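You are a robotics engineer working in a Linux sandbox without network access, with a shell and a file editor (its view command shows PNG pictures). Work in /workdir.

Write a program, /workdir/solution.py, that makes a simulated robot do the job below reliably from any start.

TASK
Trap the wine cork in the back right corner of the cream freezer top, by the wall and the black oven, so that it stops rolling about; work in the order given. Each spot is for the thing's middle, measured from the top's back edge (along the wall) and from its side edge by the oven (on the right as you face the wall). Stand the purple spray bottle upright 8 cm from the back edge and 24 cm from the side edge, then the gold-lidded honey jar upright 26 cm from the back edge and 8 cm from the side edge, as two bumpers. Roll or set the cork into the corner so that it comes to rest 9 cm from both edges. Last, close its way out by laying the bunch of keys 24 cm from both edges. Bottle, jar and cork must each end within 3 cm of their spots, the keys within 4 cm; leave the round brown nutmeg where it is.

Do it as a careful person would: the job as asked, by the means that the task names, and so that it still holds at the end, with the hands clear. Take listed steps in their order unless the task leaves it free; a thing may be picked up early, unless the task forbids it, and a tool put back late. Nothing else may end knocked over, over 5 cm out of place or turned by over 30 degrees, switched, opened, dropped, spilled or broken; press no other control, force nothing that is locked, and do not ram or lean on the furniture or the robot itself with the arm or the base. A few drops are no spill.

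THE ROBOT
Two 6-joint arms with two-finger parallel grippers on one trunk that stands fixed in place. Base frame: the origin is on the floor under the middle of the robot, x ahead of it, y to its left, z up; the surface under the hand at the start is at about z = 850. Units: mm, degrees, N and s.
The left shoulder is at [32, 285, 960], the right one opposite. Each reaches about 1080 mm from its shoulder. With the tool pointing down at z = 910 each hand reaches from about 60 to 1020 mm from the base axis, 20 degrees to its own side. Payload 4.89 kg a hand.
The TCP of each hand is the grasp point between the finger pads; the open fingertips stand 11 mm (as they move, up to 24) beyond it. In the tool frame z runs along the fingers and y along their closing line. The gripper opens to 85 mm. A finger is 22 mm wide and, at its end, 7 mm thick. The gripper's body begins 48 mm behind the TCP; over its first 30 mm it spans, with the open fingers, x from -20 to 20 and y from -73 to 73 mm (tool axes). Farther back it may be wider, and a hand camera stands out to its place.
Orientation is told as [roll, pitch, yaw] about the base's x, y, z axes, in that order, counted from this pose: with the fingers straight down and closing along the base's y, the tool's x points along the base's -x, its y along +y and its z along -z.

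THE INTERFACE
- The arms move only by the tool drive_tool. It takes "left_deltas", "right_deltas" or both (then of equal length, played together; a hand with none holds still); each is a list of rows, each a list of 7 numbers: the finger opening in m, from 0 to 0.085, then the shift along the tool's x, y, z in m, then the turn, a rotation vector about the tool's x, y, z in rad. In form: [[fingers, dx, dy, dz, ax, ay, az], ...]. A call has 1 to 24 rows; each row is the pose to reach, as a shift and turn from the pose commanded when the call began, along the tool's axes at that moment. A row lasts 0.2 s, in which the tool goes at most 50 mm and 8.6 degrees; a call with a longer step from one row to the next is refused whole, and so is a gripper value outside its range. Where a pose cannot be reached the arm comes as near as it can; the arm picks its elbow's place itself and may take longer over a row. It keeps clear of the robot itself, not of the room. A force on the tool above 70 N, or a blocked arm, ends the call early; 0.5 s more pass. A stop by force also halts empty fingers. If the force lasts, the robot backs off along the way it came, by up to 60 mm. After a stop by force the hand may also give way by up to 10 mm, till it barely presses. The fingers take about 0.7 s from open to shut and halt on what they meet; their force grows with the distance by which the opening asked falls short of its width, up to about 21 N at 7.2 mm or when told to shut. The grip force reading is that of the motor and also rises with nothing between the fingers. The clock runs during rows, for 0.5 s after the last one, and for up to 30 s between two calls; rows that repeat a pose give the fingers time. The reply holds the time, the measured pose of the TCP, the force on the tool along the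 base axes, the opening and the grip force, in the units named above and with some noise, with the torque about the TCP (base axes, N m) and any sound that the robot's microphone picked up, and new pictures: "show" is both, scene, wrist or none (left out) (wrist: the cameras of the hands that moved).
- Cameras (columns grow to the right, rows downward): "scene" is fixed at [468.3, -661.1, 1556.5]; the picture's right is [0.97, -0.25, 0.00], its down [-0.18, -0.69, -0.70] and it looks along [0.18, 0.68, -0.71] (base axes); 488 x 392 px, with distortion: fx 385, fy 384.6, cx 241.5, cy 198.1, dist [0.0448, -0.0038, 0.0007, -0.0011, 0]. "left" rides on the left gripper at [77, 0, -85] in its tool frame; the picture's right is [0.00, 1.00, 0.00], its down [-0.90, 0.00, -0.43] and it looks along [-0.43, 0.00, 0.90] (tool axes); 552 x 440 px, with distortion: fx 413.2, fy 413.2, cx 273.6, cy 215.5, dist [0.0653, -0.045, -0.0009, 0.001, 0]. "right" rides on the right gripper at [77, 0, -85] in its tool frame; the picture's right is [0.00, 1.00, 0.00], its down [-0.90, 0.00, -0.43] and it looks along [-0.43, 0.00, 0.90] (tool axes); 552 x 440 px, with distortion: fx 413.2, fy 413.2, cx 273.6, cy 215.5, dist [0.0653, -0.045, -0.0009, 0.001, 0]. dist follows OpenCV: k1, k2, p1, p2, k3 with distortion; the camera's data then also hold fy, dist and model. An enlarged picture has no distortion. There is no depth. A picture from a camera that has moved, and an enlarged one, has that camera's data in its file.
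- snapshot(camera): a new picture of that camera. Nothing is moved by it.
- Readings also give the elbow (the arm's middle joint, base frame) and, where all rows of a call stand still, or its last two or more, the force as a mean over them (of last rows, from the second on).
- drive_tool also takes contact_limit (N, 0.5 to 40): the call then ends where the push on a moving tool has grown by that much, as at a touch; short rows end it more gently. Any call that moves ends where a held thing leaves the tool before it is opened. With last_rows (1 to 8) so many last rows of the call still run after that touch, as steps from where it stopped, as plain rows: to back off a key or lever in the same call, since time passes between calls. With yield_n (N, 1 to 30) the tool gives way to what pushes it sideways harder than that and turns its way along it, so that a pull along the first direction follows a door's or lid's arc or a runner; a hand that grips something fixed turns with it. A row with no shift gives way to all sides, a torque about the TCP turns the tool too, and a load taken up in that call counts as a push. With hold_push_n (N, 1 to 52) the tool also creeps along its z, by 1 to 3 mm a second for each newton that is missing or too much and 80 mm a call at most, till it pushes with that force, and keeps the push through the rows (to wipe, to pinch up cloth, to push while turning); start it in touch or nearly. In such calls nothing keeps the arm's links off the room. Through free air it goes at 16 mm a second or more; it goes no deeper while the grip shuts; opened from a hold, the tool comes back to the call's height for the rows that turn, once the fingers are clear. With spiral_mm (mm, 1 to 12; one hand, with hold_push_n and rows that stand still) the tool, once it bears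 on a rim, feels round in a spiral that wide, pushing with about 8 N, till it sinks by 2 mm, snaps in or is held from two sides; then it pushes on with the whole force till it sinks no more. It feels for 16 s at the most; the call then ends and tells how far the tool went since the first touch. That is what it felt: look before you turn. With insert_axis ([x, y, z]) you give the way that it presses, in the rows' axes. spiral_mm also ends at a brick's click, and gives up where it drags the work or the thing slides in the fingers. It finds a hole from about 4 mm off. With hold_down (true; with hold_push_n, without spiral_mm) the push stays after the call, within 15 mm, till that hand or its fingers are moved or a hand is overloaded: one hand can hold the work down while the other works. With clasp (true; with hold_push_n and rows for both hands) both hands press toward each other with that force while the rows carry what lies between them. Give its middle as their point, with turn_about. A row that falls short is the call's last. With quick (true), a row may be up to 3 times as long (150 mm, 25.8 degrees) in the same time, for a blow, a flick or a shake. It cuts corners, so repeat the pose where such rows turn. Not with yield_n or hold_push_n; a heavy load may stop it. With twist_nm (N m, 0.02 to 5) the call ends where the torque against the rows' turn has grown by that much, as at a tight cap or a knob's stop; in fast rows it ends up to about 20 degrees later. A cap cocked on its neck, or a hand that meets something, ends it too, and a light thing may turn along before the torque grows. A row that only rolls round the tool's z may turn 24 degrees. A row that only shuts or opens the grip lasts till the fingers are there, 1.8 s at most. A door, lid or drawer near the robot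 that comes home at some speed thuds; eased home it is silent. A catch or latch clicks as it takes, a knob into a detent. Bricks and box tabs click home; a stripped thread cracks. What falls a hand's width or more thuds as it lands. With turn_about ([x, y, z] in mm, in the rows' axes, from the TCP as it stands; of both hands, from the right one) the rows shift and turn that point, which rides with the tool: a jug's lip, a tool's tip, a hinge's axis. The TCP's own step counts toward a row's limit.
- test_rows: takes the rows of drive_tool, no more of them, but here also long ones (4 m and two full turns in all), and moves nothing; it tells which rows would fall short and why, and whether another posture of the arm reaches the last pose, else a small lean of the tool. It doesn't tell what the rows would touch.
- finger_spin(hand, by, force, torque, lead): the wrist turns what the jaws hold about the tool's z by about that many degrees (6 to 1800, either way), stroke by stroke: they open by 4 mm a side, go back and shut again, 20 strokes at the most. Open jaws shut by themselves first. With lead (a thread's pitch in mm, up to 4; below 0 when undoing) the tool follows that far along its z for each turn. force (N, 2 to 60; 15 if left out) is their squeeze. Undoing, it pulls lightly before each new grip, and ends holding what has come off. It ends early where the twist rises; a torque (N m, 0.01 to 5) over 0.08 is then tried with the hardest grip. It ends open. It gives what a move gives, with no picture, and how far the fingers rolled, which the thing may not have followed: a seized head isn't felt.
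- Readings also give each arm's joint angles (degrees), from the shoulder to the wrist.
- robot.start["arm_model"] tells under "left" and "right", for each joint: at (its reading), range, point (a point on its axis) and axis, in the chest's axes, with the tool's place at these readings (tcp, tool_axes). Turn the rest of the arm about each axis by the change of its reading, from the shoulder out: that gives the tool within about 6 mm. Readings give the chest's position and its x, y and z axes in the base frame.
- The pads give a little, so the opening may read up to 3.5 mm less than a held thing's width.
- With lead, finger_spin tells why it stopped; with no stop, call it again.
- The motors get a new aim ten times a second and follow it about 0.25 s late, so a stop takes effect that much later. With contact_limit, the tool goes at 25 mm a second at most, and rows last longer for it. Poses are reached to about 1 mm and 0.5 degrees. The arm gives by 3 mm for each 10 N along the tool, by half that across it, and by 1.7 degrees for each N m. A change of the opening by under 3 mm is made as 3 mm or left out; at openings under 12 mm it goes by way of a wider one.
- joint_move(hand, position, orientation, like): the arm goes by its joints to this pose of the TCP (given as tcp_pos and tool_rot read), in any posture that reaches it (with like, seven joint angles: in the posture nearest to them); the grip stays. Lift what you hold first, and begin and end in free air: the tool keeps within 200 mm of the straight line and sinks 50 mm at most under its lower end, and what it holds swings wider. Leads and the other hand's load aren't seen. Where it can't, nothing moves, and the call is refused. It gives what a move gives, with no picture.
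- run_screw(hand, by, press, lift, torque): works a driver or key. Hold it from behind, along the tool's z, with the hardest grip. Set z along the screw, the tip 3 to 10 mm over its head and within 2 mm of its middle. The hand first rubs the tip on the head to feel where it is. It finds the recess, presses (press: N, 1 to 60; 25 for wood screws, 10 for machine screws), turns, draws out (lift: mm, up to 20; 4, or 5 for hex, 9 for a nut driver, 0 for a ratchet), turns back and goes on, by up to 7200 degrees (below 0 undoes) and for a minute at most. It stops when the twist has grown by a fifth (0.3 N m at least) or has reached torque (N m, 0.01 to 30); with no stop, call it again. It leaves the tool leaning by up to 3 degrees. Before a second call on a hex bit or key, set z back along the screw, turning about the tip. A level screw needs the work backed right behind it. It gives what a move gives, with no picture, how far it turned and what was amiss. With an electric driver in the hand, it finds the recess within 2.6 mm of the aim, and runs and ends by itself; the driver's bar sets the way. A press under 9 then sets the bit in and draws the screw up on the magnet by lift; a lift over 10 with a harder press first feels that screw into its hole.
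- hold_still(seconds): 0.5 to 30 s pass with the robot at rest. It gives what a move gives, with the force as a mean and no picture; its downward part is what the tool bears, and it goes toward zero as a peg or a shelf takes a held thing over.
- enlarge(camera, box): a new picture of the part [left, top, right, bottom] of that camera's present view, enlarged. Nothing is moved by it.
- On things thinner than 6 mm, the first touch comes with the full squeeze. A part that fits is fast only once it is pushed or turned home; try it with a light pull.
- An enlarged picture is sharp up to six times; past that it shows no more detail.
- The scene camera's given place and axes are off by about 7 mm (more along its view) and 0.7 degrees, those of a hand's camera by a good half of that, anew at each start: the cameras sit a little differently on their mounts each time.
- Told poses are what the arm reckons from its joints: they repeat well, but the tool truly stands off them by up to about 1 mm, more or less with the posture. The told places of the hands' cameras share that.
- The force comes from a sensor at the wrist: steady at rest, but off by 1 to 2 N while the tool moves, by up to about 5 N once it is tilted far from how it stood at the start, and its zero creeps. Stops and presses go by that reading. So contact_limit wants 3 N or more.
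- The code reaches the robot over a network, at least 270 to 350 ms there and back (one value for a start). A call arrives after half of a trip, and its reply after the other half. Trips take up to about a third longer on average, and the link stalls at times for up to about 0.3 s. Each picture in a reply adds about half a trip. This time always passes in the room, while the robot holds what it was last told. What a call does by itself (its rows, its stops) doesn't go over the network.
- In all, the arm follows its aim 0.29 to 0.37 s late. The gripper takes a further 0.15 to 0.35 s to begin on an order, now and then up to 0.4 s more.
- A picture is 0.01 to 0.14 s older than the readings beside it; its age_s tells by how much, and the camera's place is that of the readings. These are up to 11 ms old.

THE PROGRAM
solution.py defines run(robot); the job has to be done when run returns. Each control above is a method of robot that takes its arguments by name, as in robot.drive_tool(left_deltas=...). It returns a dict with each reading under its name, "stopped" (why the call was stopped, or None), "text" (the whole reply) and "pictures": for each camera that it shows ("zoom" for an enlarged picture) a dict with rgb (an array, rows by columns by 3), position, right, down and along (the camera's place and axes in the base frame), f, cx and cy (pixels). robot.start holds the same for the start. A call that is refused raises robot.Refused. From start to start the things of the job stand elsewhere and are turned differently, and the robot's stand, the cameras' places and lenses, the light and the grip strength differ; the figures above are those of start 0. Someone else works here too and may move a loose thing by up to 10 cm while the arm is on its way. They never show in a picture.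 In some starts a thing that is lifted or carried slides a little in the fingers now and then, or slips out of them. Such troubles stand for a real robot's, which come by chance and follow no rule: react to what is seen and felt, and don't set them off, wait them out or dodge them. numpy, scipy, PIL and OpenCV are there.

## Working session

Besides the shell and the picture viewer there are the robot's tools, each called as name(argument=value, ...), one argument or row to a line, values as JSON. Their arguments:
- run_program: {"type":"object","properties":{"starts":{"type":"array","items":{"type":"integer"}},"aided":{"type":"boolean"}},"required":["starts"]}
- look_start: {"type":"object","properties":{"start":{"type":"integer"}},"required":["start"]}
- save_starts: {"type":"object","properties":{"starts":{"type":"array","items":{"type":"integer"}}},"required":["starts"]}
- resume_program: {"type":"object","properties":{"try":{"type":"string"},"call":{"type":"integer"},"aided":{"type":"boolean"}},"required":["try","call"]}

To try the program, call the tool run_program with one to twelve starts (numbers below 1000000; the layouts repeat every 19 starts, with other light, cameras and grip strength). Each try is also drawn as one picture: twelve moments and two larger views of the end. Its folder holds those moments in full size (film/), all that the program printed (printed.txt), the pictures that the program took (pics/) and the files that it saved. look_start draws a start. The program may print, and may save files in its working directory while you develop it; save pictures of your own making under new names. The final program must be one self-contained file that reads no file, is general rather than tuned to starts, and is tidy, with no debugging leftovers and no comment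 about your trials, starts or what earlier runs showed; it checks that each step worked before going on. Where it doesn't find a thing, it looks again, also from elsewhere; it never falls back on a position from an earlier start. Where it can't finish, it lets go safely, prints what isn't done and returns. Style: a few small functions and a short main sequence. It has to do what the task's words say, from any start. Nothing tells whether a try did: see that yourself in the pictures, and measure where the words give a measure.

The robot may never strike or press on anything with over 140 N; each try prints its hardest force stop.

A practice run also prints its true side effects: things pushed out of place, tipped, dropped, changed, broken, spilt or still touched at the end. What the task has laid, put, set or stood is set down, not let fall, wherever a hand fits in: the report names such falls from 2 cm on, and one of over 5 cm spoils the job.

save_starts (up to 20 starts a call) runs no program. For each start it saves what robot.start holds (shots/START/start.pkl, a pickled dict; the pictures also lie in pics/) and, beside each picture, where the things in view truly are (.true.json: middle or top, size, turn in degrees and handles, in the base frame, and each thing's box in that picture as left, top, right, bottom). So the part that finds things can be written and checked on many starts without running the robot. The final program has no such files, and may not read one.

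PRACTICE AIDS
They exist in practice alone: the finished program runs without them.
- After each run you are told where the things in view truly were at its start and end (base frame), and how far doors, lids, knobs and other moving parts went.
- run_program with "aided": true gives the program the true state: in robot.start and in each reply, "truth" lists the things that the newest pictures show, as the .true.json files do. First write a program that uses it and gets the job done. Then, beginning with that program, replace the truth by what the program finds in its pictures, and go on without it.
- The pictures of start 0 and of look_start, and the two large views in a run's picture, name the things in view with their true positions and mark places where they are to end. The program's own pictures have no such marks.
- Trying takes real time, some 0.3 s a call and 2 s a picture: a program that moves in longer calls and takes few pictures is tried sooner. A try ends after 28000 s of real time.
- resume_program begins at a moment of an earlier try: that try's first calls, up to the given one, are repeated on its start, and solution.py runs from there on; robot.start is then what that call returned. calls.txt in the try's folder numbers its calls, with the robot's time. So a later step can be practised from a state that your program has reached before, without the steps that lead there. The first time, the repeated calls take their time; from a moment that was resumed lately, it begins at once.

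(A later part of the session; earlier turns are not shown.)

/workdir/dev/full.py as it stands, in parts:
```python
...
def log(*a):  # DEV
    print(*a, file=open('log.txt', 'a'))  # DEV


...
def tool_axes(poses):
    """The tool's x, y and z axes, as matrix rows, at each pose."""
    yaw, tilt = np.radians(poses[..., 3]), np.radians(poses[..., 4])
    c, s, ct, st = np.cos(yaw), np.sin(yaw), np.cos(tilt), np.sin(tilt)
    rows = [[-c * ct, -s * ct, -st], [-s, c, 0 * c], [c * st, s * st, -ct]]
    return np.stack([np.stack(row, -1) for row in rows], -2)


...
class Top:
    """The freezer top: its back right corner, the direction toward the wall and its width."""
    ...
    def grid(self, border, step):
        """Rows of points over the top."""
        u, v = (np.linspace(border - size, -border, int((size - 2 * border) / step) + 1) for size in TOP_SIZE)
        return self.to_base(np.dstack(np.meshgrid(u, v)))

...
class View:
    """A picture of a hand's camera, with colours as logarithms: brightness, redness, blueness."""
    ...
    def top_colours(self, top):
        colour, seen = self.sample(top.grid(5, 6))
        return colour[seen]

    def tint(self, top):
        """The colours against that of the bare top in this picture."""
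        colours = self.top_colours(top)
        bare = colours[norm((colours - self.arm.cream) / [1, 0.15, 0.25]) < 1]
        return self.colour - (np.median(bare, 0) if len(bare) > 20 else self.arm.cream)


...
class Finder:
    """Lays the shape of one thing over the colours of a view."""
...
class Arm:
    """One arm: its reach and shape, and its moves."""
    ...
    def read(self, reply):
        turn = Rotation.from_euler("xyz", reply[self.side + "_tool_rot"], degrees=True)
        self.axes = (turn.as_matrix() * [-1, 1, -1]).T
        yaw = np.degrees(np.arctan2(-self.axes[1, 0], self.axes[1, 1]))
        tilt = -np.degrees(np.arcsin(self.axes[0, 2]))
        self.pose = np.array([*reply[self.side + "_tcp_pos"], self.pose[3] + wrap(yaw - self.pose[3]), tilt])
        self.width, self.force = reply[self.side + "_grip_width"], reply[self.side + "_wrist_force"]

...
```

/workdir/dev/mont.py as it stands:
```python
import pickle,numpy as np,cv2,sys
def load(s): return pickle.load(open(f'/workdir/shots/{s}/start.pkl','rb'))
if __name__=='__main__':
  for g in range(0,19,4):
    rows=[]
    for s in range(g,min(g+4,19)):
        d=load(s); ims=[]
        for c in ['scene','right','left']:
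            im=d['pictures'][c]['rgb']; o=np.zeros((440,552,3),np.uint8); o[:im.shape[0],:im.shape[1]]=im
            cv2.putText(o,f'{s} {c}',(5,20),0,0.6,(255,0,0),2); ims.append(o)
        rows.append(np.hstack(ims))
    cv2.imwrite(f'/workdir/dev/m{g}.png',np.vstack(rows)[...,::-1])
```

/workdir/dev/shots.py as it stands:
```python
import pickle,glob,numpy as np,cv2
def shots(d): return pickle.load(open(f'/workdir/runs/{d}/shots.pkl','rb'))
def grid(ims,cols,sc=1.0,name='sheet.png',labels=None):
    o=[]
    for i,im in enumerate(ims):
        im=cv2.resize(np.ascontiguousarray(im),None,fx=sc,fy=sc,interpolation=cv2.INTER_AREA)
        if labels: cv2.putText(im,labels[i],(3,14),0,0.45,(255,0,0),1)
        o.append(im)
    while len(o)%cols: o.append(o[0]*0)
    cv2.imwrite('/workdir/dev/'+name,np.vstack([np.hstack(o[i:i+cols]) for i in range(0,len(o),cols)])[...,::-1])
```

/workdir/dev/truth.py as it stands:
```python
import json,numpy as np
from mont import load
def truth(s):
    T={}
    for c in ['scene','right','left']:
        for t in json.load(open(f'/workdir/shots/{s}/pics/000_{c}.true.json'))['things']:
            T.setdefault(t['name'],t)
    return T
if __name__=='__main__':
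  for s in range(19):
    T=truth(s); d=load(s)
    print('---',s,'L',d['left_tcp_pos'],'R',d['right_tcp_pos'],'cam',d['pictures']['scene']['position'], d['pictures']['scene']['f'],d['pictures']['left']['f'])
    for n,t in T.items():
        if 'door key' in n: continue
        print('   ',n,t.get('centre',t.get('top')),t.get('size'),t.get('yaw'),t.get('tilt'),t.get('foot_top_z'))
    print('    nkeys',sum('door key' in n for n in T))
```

```bash
cd /workdir/runs; for s in 8 10 18; do echo "=== $s"; grep -n -B7 -A6 TROUBLE 008_start$s/log.txt | cut -c1-200; done; grep -h "OFF\|OTHER" 008_start*/log.txt | tr '\n' ' '
```

```text
=== 8
111-    confirm cork [ 0.5 -0. ] fit 0.90 share 0.70
112-right 4 [538.  -42.9 873.3 -40.8  -0. ] w 66.3 ff 0.1 F [0.3, -0.2, 0.1] T [0.04, 0.05, 0.02] stop None t 208.1
113-right 3 [538.5 -42.7 873.4 -40.8  -0. ] w 41.9 ff 34.8 F [0.7, -0.7, -0.2] T [0.09, 0.11, 0.02] stop None t 210.4
114-right 3 [538.3 -42.  902.5 -41.3   0. ] w 41.9 ff 34.6 F [0.4, 0.1, -0.2] T [-0.01, 0.07, -0.01] stop None t 212.1
115-right 16 [723.  -33.8 903.    9.2   7.9] w 5.0 ff 2.0 F [-0.3, -0.5, -0.7] T [0.06, -0.05, 0.01] stop stopped in row 16 (right hand): the held thing left the tool; the commanded pose is now the me
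116-right 3 [723.1 -33.9 903.    9.2   7.9] w 66.0 ff 0.0 F [-0.2, -0.6, -0.6] T [0.07, -0.03, 0.01] stop None t 223.0
117-right 8 [710.5 -36.2 992.2   9.2   7.9] w 66.0 ff 0.0 F [0.3, -0.8, -1.2] T [0.11, 0.02, 0.0] stop None t 225.7
118:TROUBLE the right arm stopped: stopped in row 16 (right hand): the held thing left the tool; the commanded pose is now the measured one
119-right 13 [ 741.4  -55.6 1060.3  -45.1  -25.3] w 84.8 ff 0.0 F [0.7, -0.2, -1.2] T [0.09, 0.13, 0.04] stop None t 229.4
120-view 24 right
121-    bottle [840.   87.4 275.8] uv [ -72. -241.] fit 0.86 share 0.29
122-    jar [ 809.8 -137.9   24.9] uv [-252. -103.] fit 0.13 share 0.35
123-    cork [740.2 -33.1  94.3] uv [-227. -226.] fit 0.88 share 1.00
124-OFF cork 197.9
=== 10
86-right 3 [556.9  82.5 945.4  -7.5   4.9] w 60.5 ff 43.3 F [-0.5, -0.1, -0.3] T [0.05, -0.02, 0.03] stop None t 161.3
87-right 3 [556.6  82.8 972.1  -7.5   4.9] w 60.5 ff 43.3 F [-0.8, 0.1, -6.3] T [-0.02, -0.16, -0.01] stop None t 162.8
88-right 4 [556.3  83.  972.5  -7.5   4.9] w 60.5 ff 43.4 F [-0.4, 0.3, -5.9] T [-0.04, -0.09, -0.01] stop None t 164.6
89-right 16 [644.3  21.9 973.6  -6.6   5.3] w 60.9 ff 0.1 F [-0.4, 0.0, -0.2] T [-0.01, -0.09, 0.02] stop stopped in row 10 (right hand): the force on the tool changed by as much as was asked; the com
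90-right 14 [643.9  22.2 975.5  -6.6   5.2] w 0.0 ff 34.1 F [-0.6, 0.7, 0.8] T [-0.06, -0.08, -0.01] stop stopped in row 2 (right hand): the force on the tool changed by as much as was asked; the comm
91-right 3 [643.9  22.1 975.6  -6.6   5.3] w 85.0 ff 0.1 F [-0.7, 0.4, -0.6] T [-0.06, -0.13, 0.0] stop None t 174.0
92-right 8 [ 635.9   22.7 1065.    -6.6    5.2] w 85.0 ff 0.1 F [-0.6, 0.3, -0.6] T [-0.06, -0.12, 0.02] stop None t 176.5
93:TROUBLE the right arm stopped: stopped in row 10 (right hand): the force on the tool changed by as much as was asked; the commanded pose now lies on the row's line, as far along as the tool got
94-right 8 [ 674.6   14.  1070.5  -15.1  -25.1] w 85.0 ff 0.1 F [2.3, -1.1, -1.0] T [0.15, 0.41, -0.01] stop None t 179.1
95-view 19 right
96-    jar [658.2  21.4  18.8] uv [-296. -373.] fit 0.97 share 1.00
97-    keys [624.1 177.   92. ] uv [-210. -507.] fit 0.82 share 0.92
98-OFF jar 295.8
99-plan jar right cost 11 grip 0 [658.  21. 945.   4.   5.] [ 896. -155.  945.    5.    5.] vias 0 of 1170
--
131-right 6 [ 654.5 -244.5  909.4  137.9   -5.1] w 66.5 ff 0.1 F [-0.9, -0.1, 0.1] T [0.01, -0.14, 0.05] stop None t 243.2
132-view 26 right
133-    confirm cork [ 0.3 -0.6] fit 0.38 share 1.00
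134-right 7 [ 656.6 -245.5  874.2  137.9   -5.2] w 66.5 ff 0.0 F [-0.9, 0.2, 0.1] T [-0.02, -0.15, 0.03] stop None t 246.1
135-view 27 right
136-    confirm cork [-0.5  0.5] fit 0.02 share 0.79
137-right 8 [ 653.  -242.2  964.9  137.9   -4.9] w 66.5 ff 0.1 F [-0.6, 0.4, -0.8] T [-0.06, -0.08, 0.0] stop None t 249.3
138:TROUBLE the cork is no longer where it was
139-right 6 [ 637.9 -228.1 1060.4  135.1  -24.8] w 85.0 ff 0.1 F [-3.5, 1.5, -0.2] T [-0.24, -0.5, 0.11] stop None t 251.4
140-view 28 right
141-    cork [ 660.4 -249.4  226.6] uv [-487. -180.] fit 0.83 share 1.00
142-    nutmeg [ 724.1 -294.6    5.4] uv [-474. -103.] fit 0.51 share 1.00
143-OFF cork 413.0
144-plan cork right cost 115 grip 0 [ 658. -247.  874.  137.    0.] [1002.  -29.  876.   15.   40.] vias 1 of 154
145-right 7 [ 658.1 -246.7  964.   136.7   -0.1] w 85.0 ff 0.0 F [-0.1, 0.3, 0.2] T [-0.06, -0.02, 0.03] stop None t 256.7
146-view 29 right
147-    confirm cork [-0.2 -0.5] fit 0.29 share 1.00
148-right 4 [ 658.1 -246.9  964.1  136.7   -0.2] w 85.0 ff 0.0 F [-0.3, 0.2, 0.4] T [-0.04, -0.05, 0.03] stop None t 259.0
149:TROUBLE the cork is no longer where it was
150-right 7 [ 638.8 -227.5 1060.5  134.9  -24.8] w 85.0 ff 0.1 F [-3.2, 1.8, -1.1] T [-0.29, -0.5, 0.1] stop None t 261.4
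151-view 30 right
152-    cork [ 660.  -249.3   46.8] uv [-487. -181.] fit 0.83 share 1.00
153-    nutmeg [ 724.  -294.7    5.4] uv [-474. -103.] fit 0.48 share 1.00
154-OFF cork 413.3
155-plan cork right cost 116 grip 0 [ 658. -247.  874.  137.    0.] [1002.  -29.  876.   15.   40.] vias 1 of 154
156-right 7 [ 657.7 -247.4  963.5  136.8    0.1] w 85.0 ff 0.1 F [-0.3, 0.0, 0.0] T [0.0, -0.06, 0.04] stop None t 266.5
157-view 31 right
158-    confirm cork [-0.1 -0.2] fit 0.24 share 1.00
159-right 4 [ 657.7 -247.5  963.7  136.7    0.1] w 85.0 ff 0.0 F [-0.3, -0.2, -0.1] T [0.03, -0.05, 0.03] stop None t 268.8
160:TROUBLE the cork is no longer where it was
161-right 7 [ 638.2 -226.1 1060.9  135.   -25.1] w 85.0 ff 0.0 F [-3.5, 1.0, -0.6] T [-0.18, -0.51, 0.15] stop None t 271.2
162-view 32 right
163-    cork [ 660.1 -249.2  227.4] uv [-487. -181.] fit 0.81 share 1.00
164-    nutmeg [ 724.1 -294.8    7.2] uv [-474. -103.] fit 0.52 share 1.00
165-OFF cork 413.1
166-plan cork right cost 116 grip 0 [ 662. -251.  874.  -43.    0.] [1003.  -30.  876.   25.   40.] vias 1 of 154
=== 18
76-right 8 [ 516.8 -155.4 1034.6    6.4    4.9] w 85.2 ff 0.1 F [-0.1, 0.2, 0.4] T [-0.02, -0.01, 0.0] stop None t 144.5
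77-view 16 right
78-    confirm jar [-1.7  0.1] fit 0.96 share 1.00
79-right 6 [ 520.  -155.   980.1    6.9    5.3] w 85.2 ff 0.0 F [-0.6, 0.2, 0.4] T [-0.02, -0.08, -0.01] stop None t 147.2
80-view 17 right
81-    confirm jar [ 55.3 -50.8] fit 0.90 share 0.50
82-right 6 [ 516.8 -154.5 1035.2    6.9    4.9] w 85.2 ff 0.0 F [-0.4, -0.2, -0.1] T [0.02, -0.07, -0.02] stop None t 150.2
83:TROUBLE the jar is no longer where it was
84-right 8 [ 553.9 -154.1 1069.9    0.1  -24.9] w 85.2 ff 0.0 F [1.8, -0.3, -1.1] T [0.03, 0.28, -0.02] stop None t 152.9
85-view 18 right
86-    jar [ 581.5 -204.9   -8.5] uv [-460. -216.] fit 0.96 share 0.72
87-    cork [ 646.4 -256.1   99.1] uv [-451. -134.] fit 0.67 share 0.20
88-    nutmeg [ 646.2 -244.3    3.9] uv [-442. -143.] fit 0.72 share 0.50
89-right 5 [ 614.  -204.8 1070.9    0.   -25. ] w 85.2 ff 0.1 F [1.5, -0.4, -0.8] T [0.04, 0.25, -0.03] stop None t 156.1
--
106-right 3 [ 580.9 -205.7  945.9    0.7    5.1] w 60.0 ff 37.7 F [0.6, 0.1, 0.6] T [0.03, -0.04, -0.03] stop None t 170.9
107-right 3 [ 580.4 -206.3  972.5    0.7    5. ] w 60.0 ff 37.2 F [-0.6, 0.4, -5.6] T [-0.06, -0.08, -0.04] stop None t 172.6
108-right 4 [ 580.4 -206.2  972.4    0.7    5. ] w 60.0 ff 38.2 F [-0.7, 0.5, -5.7] T [-0.07, -0.09, -0.04] stop None t 174.4
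109-right 19 [ 605.3 -157.3  972.8    4.8    4.8] w 60.4 ff 0.1 F [0.0, 0.1, -0.1] T [-0.02, -0.01, -0.01] stop stopped in row 6 (right hand): the force on the tool changed by as much as was asked; th
110-right 13 [ 604.7 -157.1  974.9    4.8    4.9] w 0.0 ff 30.1 F [-0.5, 0.2, 0.0] T [-0.04, -0.07, -0.02] stop stopped in row 2 (right hand): the force on the tool changed by as much as was asked; th
111-right 3 [ 604.7 -157.2  974.5    4.8    4.9] w 85.2 ff 0.1 F [-0.5, 0.2, 0.2] T [-0.04, -0.08, -0.04] stop None t 181.9
112-right 8 [ 596.4 -158.  1064.7    4.8    4.9] w 85.2 ff 0.1 F [-0.3, -0.1, -0.1] T [0.02, -0.05, -0.03] stop None t 184.5
113:TROUBLE the right arm stopped: stopped in row 6 (right hand): the force on the tool changed by as much as was asked; the commanded pose now lies on the row's line, as far along as the tool got
114-right 8 [ 635.7 -156.3 1070.8    0.1  -25.1] w 85.2 ff 0.0 F [1.4, -0.3, -0.8] T [0.02, 0.21, -0.01] stop None t 187.1
115-view 23 right
116-    jar [ 609.2 -176.     0.7] uv [-420. -217.] fit 0.95 share 1.00
117-    cork [ 751.4 -159.6  122. ] uv [-308. -128.] fit 0.69 share 0.99
118-    nutmeg [ 646.1 -244.8    4.3] uv [-443. -142.] fit 0.65 share 1.00
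119-OFF jar 215.5
OFF bottle 280.1 OFF bottle 7.0 OFF jar 415.9 OFF jar 295.8 OFF jar 1.8 OFF cork 411.8 OFF cork 413.0 OFF cork 413.3 OFF cork 413.1 OFF cork 3.8 OFF keys 267.7 OFF keys 2.7 OFF bottle 8.6 OFF jar 4.8 OFF cork 3.2 OFF keys 1.0 OFF bottle 65.5 OFF bottle 2.0 OFF jar 299.5 OFF jar 246.5 OFF jar 215.5 OFF jar 2.1 OFF cork 230.6 OFF cork 3.4 OFF keys 280.5 OFF keys 2.9 OFF bottle 1.8 OFF jar 3.7 OFF cork 3.4 OFF keys 2.2 OFF bottle 137.8 OFF bottle 4.1 OFF jar 326.5 OFF jar 0.9 OFF cork 473.9 OFF cork 9.0 OFF keys 149.8 OFF keys 2.6 OFF bottle 1.9 OFF jar 1.1 OFF cork 12.3 OFF keys 2.2 OFF bottle 139.4 OFF bottle 1.0 OFF jar 210.0 OFF jar 2.0 OFF cork 401.9 OFF cork 197.9 OFF cork 2.4 OFF keys 256.6 OFF keys 3.1 OFF bottle 1.3 OFF jar 3.6 OFF cork 3.0 OFF keys 0.7 
```

View /workdir/runs/008_start10/film.png

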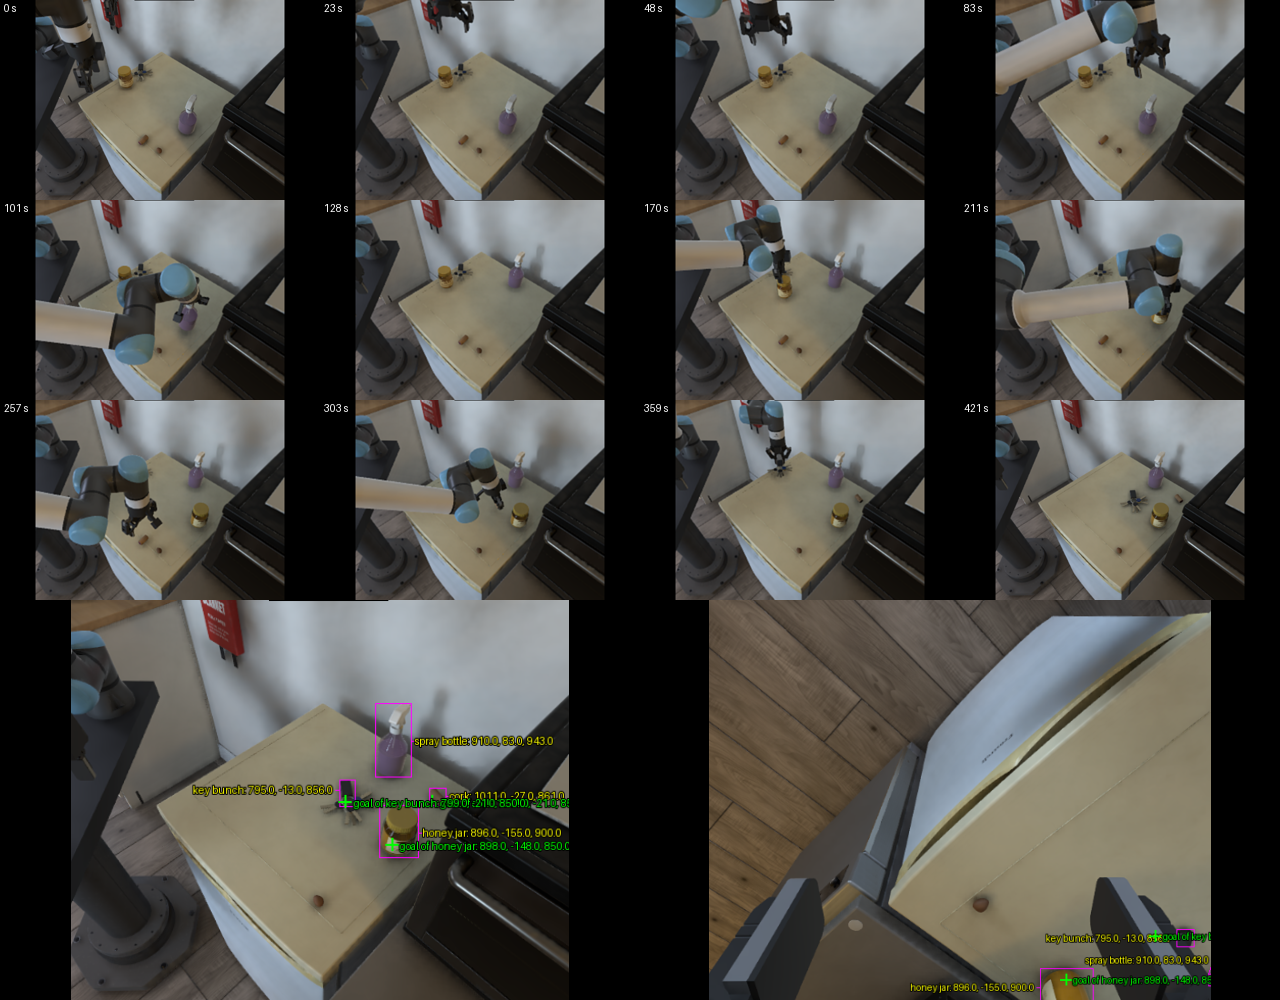

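```bash
cd /workdir/dev; cat > rv.py <<'EOF'
"""helpers for views.pkl of unaided runs"""
import sys,types,pickle,re,glob,os,time
from truth import *
from shots import grid
exec(open('/workdir/dev/full.py').read()); log=lambda *a:None
def run_data(run):
    S,corner,yaw=pickle.load(open(f'/workdir/runs/{run}/views.pkl','rb'))
    robot=types.SimpleNamespace(start=load(int(run.split('start')[1])%19)); arms={h:Arm(robot,h) for h in('left','right')}
    for x in S: arms[x['side']].mount_error=x['mount']; arms[x['side']].cream=x['cream'] if x['cream'] is not None else arms[x['side']].cream
    m=[l for l in open(f'/workdir/runs/{run}/log.txt') if l.startswith('fit_top')][-1]; X=np.array(m[m.index('[')+1:m.index(']')].split(),float)
    arms['left'].mount_error,arms['right'].mount_error=X[4:10],X[10:16]
    top=Top(corner,yaw)
    def view(i):
        x=S[i]; a=arms[x['side']]; a.pose=x['pose']; a.axes=tool_axes(a.pose); a.width=x['opening']; return View(x['pic'],a)
    for h,a in arms.items(): a.cream=np.median(np.vstack([view(i).top_colours(top) for i in range(10) if S[i]['side']==h]),0)
    return S,view,top
if __name__=='__main__':
    run,name=sys.argv[1:3]; S,view,top=run_data(run); ims=[]; lab=[]
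    for i in map(int,sys.argv[3:]):
        v=view(i); f=Finder(v,name,top,{}); t=v.tint(top)
        g=lambda a,lo,hi: np.dstack([np.uint8(np.clip((a-lo)/(hi-lo),0,1)*255)]*3)
        ims+=[S[i]['pic']['rgb'],g(t[...,1],-.3,.3),g(t[...,2],-.4,.4),g(f.votes[f.main+1],-1,1)]; lab+=[str(i),'r','b','votes']
    grid(ims,4,0.75,labels=lab)
EOF
python rv.py 008_start10 cork 26 27 29; grep -h confirm ../runs/008*/log.txt | awk '{print $2, $(NF-2), $NF}' | sort | awk '{printf "%s:%s/%s  ", $1,$2,$3}'
```

```text
bottle:0.43/1.00  bottle:0.51/1.00  bottle:0.57/1.00  bottle:0.63/0.85  bottle:0.64/0.79  bottle:0.68/0.92  bottle:0.70/0.95  bottle:0.74/0.81  bottle:0.76/0.85  bottle:0.83/0.84  bottle:0.85/0.87  bottle:0.85/0.87  cork:0.02/0.79  cork:0.24/1.00  cork:0.29/1.00  cork:0.38/1.00  cork:0.53/1.00  cork:0.61/0.74  cork:0.65/0.75  cork:0.72/1.00  cork:0.73/1.00  cork:0.76/0.78  cork:0.82/1.00  cork:0.87/1.00  cork:0.88/1.00  cork:0.89/1.00  cork:0.89/1.00  cork:0.90/0.70  cork:0.90/0.94  cork:0.92/1.00  cork:0.92/1.00  cork:0.93/0.53  jar:0.79/0.70  jar:0.80/0.70  jar:0.81/0.72  jar:0.90/0.50  jar:0.92/0.75  jar:0.92/0.78  jar:0.93/1.00  jar:0.94/0.81  jar:0.94/1.00  jar:0.94/1.00  jar:0.94/1.00  jar:0.95/1.00  jar:0.95/1.00  jar:0.95/1.00  jar:0.95/1.00  jar:0.95/1.00  jar:0.96/1.00  jar:0.96/1.00  jar:0.96/1.00  jar:0.97/1.00  keys:0.30/0.73  keys:0.63/0.73  keys:0.64/0.79  keys:0.69/0.89  keys:0.75/1.00  keys:0.76/0.89  keys:0.80/1.00  keys:0.81/0.89  keys:0.83/0.97  keys:0.84/1.00  keys:0.85/0.98  keys:0.88/0.97  
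```

View /workdir/dev/sheet.png

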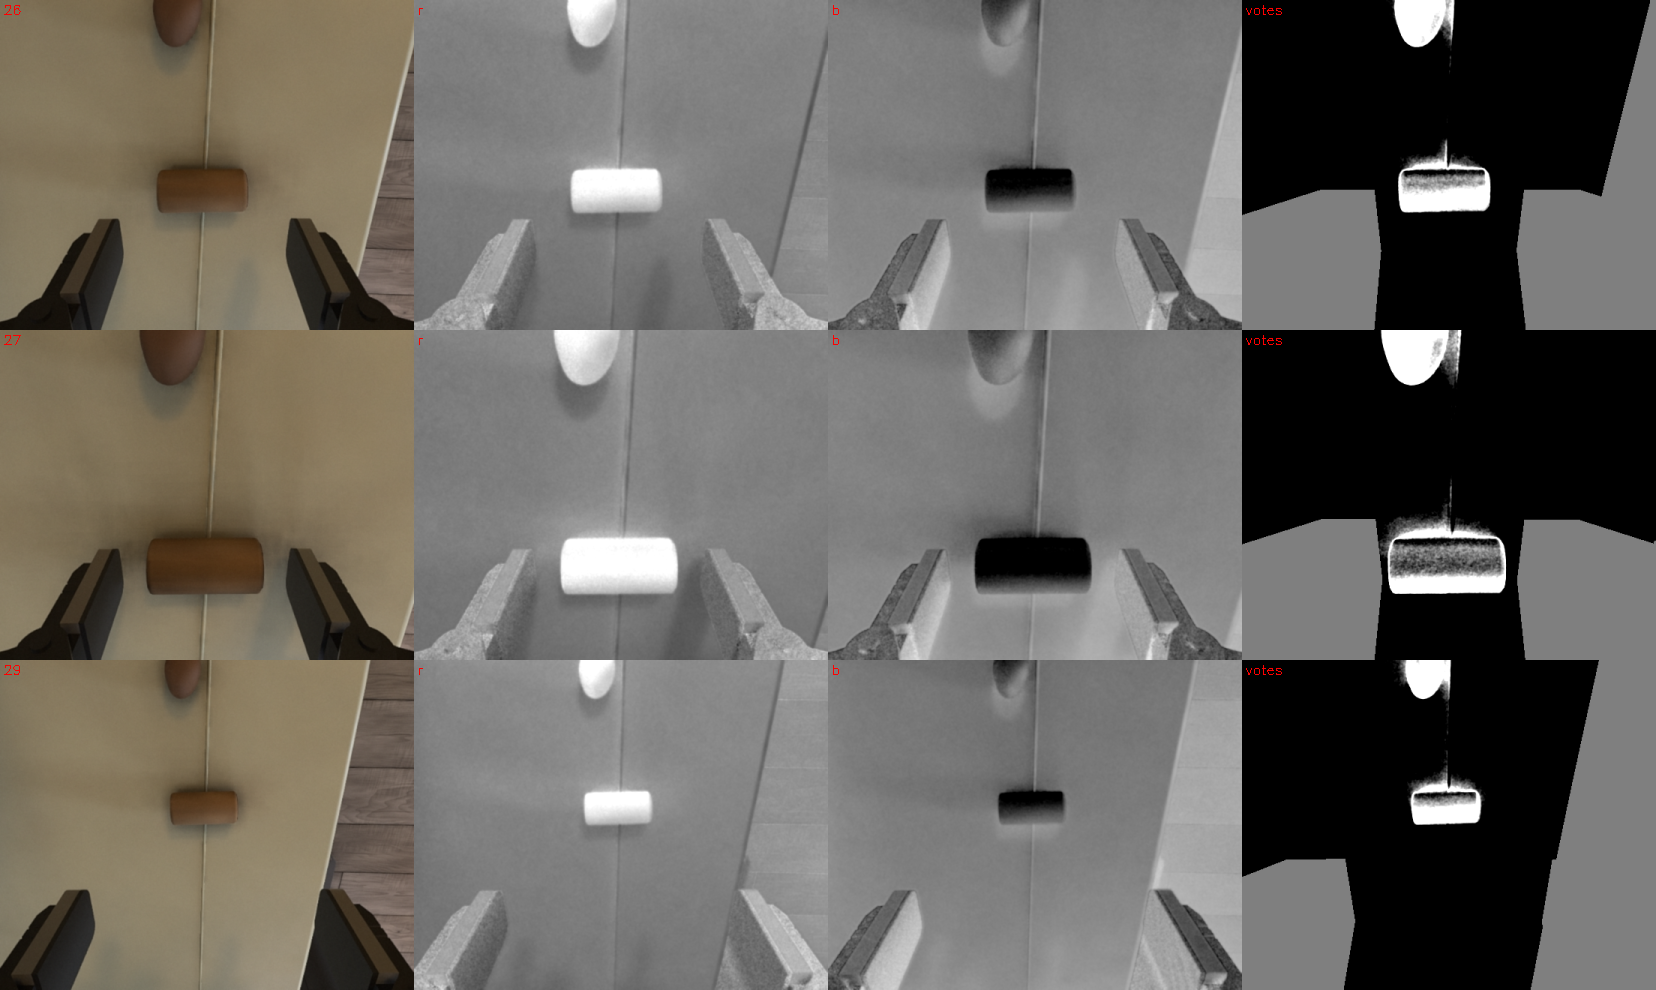

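```bash
cd /workdir/dev; ls; wc -l p*.py; cat build.sh; cat p0_head.py p1a_view.py
```

```text
a.png
aided_main.py
aided_solution.py
b.png
base.py
build.sh
full.py
geo.py
m0.png
m12.png
m16.png
m4.png
m8.png
mm.png
mock.py
mont.py
p0_head.py
p1a_view.py
p1b_things.py
p2_arm.py
p3_plan.py
p4_main.py
rv.py
sheet.png
sheet.py
shots.py
tbundle.py
tbundle2.py
tcal.py
tcol.py
tedge.py
tfeat.py
tfind.py
tfind2.py
tmos.py
tplan.py
trect.py
truth.py
tshow.py
tstat.py
ttop.py
  108 p0_head.py
  149 p1a_view.py
  111 p1b_things.py
  111 p2_arm.py
  211 p3_plan.py
  235 p4_main.py
  925 total
cd /workdir/dev
cat p0_head.py p1a_view.py p1b_things.py p2_arm.py p3_plan.py p4_main.py > full.py
if [ "$1" = final ]; then grep -v '# DEV$' full.py > ../solution.py; else cp full.py ../solution.py; fi
python -m py_compile ../solution.py && wc -l ../solution.py
"""Trap the cork in the back right corner of the freezer top with a bottle, a jar and keys.

Lengths are in mm, angles in degrees. A tool pose is [x, y, z, yaw, tilt]: the closing line of
the fingers is always level, and the tilt is a turn about it. A thing's place is [x, y, yaw].
"""
from contextlib import suppress
from dataclasses import dataclass
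from itertools import product, takewhile

import cv2
import numpy as np
from scipy.optimize import least_squares, minimize
from scipy.sparse.csgraph import dijkstra
from scipy.spatial.transform import Rotation

TOP_Z = 850.0
TOP_SIZE = np.array([570.0, 554.0])     # depth and width of the freezer top
WALL_GAP = 46.0                         # from the top's back edge to the wall
OVEN = (-470.0, 52.0, 1230.0)           # its front, near side and height, from the top's corner
OPEN = 85.0
CARRY_HEIGHT = 28.0
STAND_OFF = 90.0
EDGE_MARGIN = 6.0                       # the top reaches about so far beyond its visible back edge
CAMERA_AT = np.array([77.0, 0.0, -85.0])
CAMERA_ALONG = np.array([-0.43, 0.0, 0.903])

# Spots: distance from the back edge, distance from the side edge, tolerance.
SPOTS = {"bottle": (80, 240, 30), "jar": (260, 80, 30), "cork": (90, 90, 30), "keys": (240, 240, 40)}
# Upright cylinders (radius, height) that enclose the things.
BULK = {"bottle": (42, 187), "jar": (37, 100), "cork": (23, 21), "keys": (75, 12), "nutmeg": (13, 17)}
TALL = ("bottle", "jar")
# Poses of the right hand over the top's middle that show all its edges; the left hand mirrors them.
SURVEY = [(-120, -40, 1290, 0, -15), (-100, -60, 1230, -90, -10), (-60, 20, 1220, 100, -10),
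          (-90, 0, 1200, 165, -15), (110, -20, 1100, 10, 0)]


np.set_printoptions(suppress=True, linewidth=200)  # DEV
SHOTS = []  # DEV
def log(*a):  # DEV
    print(*a, file=open('log.txt', 'a'))  # DEV


class Trouble(Exception):
    """A step did not work as planned."""


def heading(yaw):
    yaw = np.radians(yaw)
    return np.stack([np.cos(yaw), np.sin(yaw)], -1)


def wrap(angle, period=360.0):
    return (angle + period / 2) % period - period / 2


def norm(v):
    return np.linalg.norm(v, axis=-1)


def tool_axes(poses):
    """The tool's x, y and z axes, as matrix rows, at each pose."""
    yaw, tilt = np.radians(poses[..., 3]), np.radians(poses[..., 4])
    c, s, ct, st = np.cos(yaw), np.sin(yaw), np.cos(tilt), np.sin(tilt)
    rows = [[-c * ct, -s * ct, -st], [-s, c, 0 * c], [c * st, s * st, -ct]]
    return np.stack([np.stack(row, -1) for row in rows], -2)


def backed_off(poses, distance):
    """The poses drawn back along the fingers."""
    poses = np.array(poses, float)
    poses[..., :3] -= distance * tool_axes(poses)[..., 2, :]
    return poses


def raised(pose, height):
    return pose + np.array([0, 0, height, 0, 0])


def finger_tip(opening):
    """How far the fingertips stand beyond the TCP."""
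    return np.sqrt(57.0 ** 2 - (opening / 2 - 5) ** 2) - 33


@dataclass
class Top:
    """The freezer top: its back right corner, the direction toward the wall and its width."""
    corner: np.ndarray
    yaw: float
    width: float = TOP_SIZE[1]

    def axes(self):
        return heading([self.yaw, self.yaw - 90])

    def to_base(self, uv):
        return self.corner + np.asarray(uv) @ self.axes()

    def to_top(self, xy):
        return (xy - self.corner) @ self.axes().T

    def grid(self, border, step):
        """Rows of points over the top."""
        u, v = (np.linspace(border - size, -border, int((size - 2 * border) / step) + 1) for size in TOP_SIZE)
        return self.to_base(np.dstack(np.meshgrid(u, v)))

    def inset(self, xy):
        """How far inside the edges a point lies."""
        return (TOP_SIZE / 2 - np.abs(self.to_top(xy) + TOP_SIZE / 2)).min(-1)


# ---------------------------------------------------------------- seeing the top

def on_top(xy, height=0.0):
    """Points at a height over the top."""
    xy = np.asarray(xy, float)
    return np.concatenate([xy, np.full(xy.shape[:-1] + (1,), TOP_Z + height)], -1)


def box(xs, ys, zs):
    return np.array(list(product(xs, ys, zs)), float)


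class View:
    """A picture of a hand's camera, with colours as logarithms: brightness, redness, blueness."""

    def __init__(self, picture, arm):
        self.arm = arm
        self.lens = np.array([[picture["f"], 0, picture["cx"]], [0, picture["fy"], picture["cy"]], [0, 0, 1]])
        self.dist = np.array(picture["dist"], float)
        self.position = np.array(picture["position"], float)
        self.axes = np.array([picture["right"], picture["down"], picture["along"]], float)
        r, g, b = np.log(cv2.GaussianBlur(picture["rgb"].astype(np.float32), (0, 0), 0.8) + 4).transpose(2, 0, 1)
        self.colour = np.dstack([g, r - g, b - g])
        self.clear = np.ones(g.shape, bool)
        half, tip = arm.width / 2, finger_tip(arm.width)
        for side in (-1, 1):
            finger = np.vstack([box((-15, 15), (side * (half - 4), side * (half + 17)), (tip + 4, -25)),
                                box((-24, 24), (side * (half - 8), side * 76), (tip - 38, -40))])
            self.clear &= ~self.outline(arm.pose[:3] + finger @ arm.axes, np.zeros(6))

    def camera(self, error=None):
        """The camera's place and axes, allowing for how it sits on its mount."""
        error = self.arm.mount_error if error is None else error
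        return self.position + error[:3] @ self.axes, cv2.Rodrigues(np.radians(error[3:]))[0] @ self.axes

    def project(self, points, error=None):
        position, axes = self.camera(error)
        local = (points - position) @ axes.T
        flat = local[..., :2] / np.maximum(local[..., 2:], 5)
        square = np.minimum((flat ** 2).sum(-1, keepdims=True), 0.8)
        k1, k2, p1, p2, k3 = self.dist
        flat = flat * (1 + square * (k1 + square * (k2 + square * k3)) + 2 * (flat @ [p2, p1])[..., None].clip(-0.01, 0.01)) + square * [p2, p1]
        return flat * self.lens.diagonal()[:2] + self.lens[:2, 2]

    def locate(self, pixels, height=0.0, error=None):
        """Where the pixels' rays meet the level plane at a height over the top."""
        position, axes = self.camera(error)
        flat = cv2.undistortPoints(np.reshape(pixels, (-1, 1, 2)).astype(float), self.lens, self.dist)[:, 0]
        rays = flat @ axes[:2] + axes[2]
        return (position + rays * (TOP_Z + height - position[2]) / rays[:, 2:])[:, :2]

    def hull(self, points, error=None):
        """The corners of the points' convex hull, in sixteenths of a pixel."""
        return cv2.convexHull(np.int32(16 * self.project(points, error)))

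    def outline(self, points, error=None):
        """The pixels inside the convex hull of the points."""
        return cv2.fillConvexPoly(np.zeros(self.clear.shape, np.uint8), self.hull(points, error), 1, shift=4) > 0

    def lookup(self, image, points):
        """The image's values at points, and zero where these are out of view."""
        pixels = np.array(self.project(points), np.float32, ndmin=3)
        return cv2.remap(np.float32(image), pixels, None, cv2.INTER_LINEAR)

    def sample(self, xy):
        """The colours at a grid of points on the top, and which of them are in view."""
        return self.lookup(self.colour, on_top(xy)), self.lookup(self.clear, on_top(xy)) > 0.99

    def over(self, top):
        """The pixels that show the top or what lies on it."""
        rows, columns = np.mgrid[:self.clear.shape[0]:4, :self.clear.shape[1]:4] + 1.5
        inset = top.inset(self.locate(np.dstack([columns, rows]), 5)).reshape(rows.shape)
        return cv2.resize(inset, self.clear.shape[::-1]) > 2

    def top_colours(self, top):
        colour, seen = self.sample(top.grid(5, 6))
        return colour[seen]

    def tint(self, top):
        """The colours against that of the bare top in this picture."""
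        colours = self.top_colours(top)
        bare = colours[norm((colours - self.arm.cream) / [1, 0.15, 0.25]) < 1]
        return self.colour - (np.median(bare, 0) if len(bare) > 20 else self.arm.cream)


def rough_top(views):
    """Lay a rectangle of the top's size over what has the colour of the surface between the hands."""
    ends = np.array([view.arm.pose[:2] for view in views])
    between = np.linspace(*ends, 40)[4:-4, None] + np.linspace([-50, 0], [50, 0], 11)
    creams = [np.median(colour[seen], 0) for colour, seen in (view.sample(between) for view in views)]
    steps, best = np.arange(-600, 600, 5.0), (-np.inf, None)
    for yaw in np.arange(15, 76, 2.5):
        frame = Top(ends.mean(0) + [100, 0], yaw)
        grid, votes = frame.to_base(np.stack(np.meshgrid(steps, steps, indexing="ij"), -1)), 0
        for view, cream in zip(views, creams):
            colour, seen = view.sample(grid)
            votes += seen * np.clip(1.5 - norm((colour - cream) / [0.3, 0.12, 0.14]), -1, 1)
        score = cv2.blur(votes, tuple(np.int32(TOP_SIZE[::-1] / 5)), borderType=cv2.BORDER_CONSTANT)
        if score.max() > best[0]:
            middle = steps[list(np.unravel_index(score.argmax(), score.shape))]
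            best = (score.max(), Top(frame.to_base(middle + TOP_SIZE / 2), yaw))
    return best[1]


def edge_pixels(view, top, reach):
    """Pixels on the back, right and left edge: the first sharp change of colour on the way out."""
    found, across = [], np.arange(-reach, reach, 0.5)
    along_back, along_side = np.arange(20 - TOP_SIZE[1], -15, 3.0), np.arange(60 - TOP_SIZE[0], -15, 3.0)
    strips = [np.stack(np.meshgrid(across, along_back), -1), np.stack(np.meshgrid(across, along_side)[::-1], -1),
              np.stack(np.meshgrid(-top.width - across, along_side)[::-1], -1)]
    for strip in map(top.to_base, strips):
        colour, seen = view.sample(strip)
        slope = norm(np.gradient(cv2.GaussianBlur(colour, (0, 0), 1.5), axis=1) * [1, 2, 2])
        peak = (slope > np.maximum(0.008, 0.4 * slope.max(1, keepdims=True))) & (slope > np.roll(slope, -1, 1))
        first = peak.argmax(1)
        rows = np.flatnonzero(seen.all(1) & (first > 2) & (first < len(across) - 3))[::3]
        found.append(view.project(on_top(strip[rows, first[rows]])))
    return found


def fit_top(views, top, reach):
    """Fit the top's corner and how each camera sits on its mount to the edges in all pictures.

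    Returns the top, and how many points agree with the less well seen of the corner's two edges.
    """
    arms = list(dict.fromkeys(view.arm for view in views))
    edges = [(view, edge, pixels) for view in views
             for edge, pixels in enumerate(edge_pixels(view, top, reach)) if len(pixels)]
    prior = np.concatenate([top.corner, [top.yaw, TOP_SIZE[1]], np.zeros(6 * len(arms))])
    spread = [50, 50, 10, 4] + [3, 3, 3, 0.3, 0.3, 0.3] * len(arms)

    def gaps(x):
        guess, errors = Top(x[:2], x[2]), dict(zip(arms, x[4:].reshape(-1, 6)))
        return [guess.to_top(view.locate(pixels, 0, errors[view.arm]))[:, min(edge, 1)] + (edge == 2) * x[3]
                for view, edge, pixels in edges]

    def misfit(x):
        softened = [0.5 * gap / (1 + (gap / (0.15 * reach)) ** 2) ** 0.35 for gap in gaps(x)]
        return np.concatenate([*softened, (x - prior) / spread])

    x = least_squares(misfit, np.concatenate([prior[:4], *(arm.mount_error for arm in arms)]), x_scale="jac").x
    for arm, error in zip(arms, x[4:].reshape(-1, 6)):
        arm.mount_error = error
    support = np.zeros(3)
    for (_, edge, _), gap in zip(edges, gaps(x)):
        support[edge] += (np.abs(gap) < 2).sum()
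    log('fit_top', reach, np.round(x, 1), 'support', support)  # DEV
    return Top(x[:2], x[2], x[3]), support[:2].min()
```

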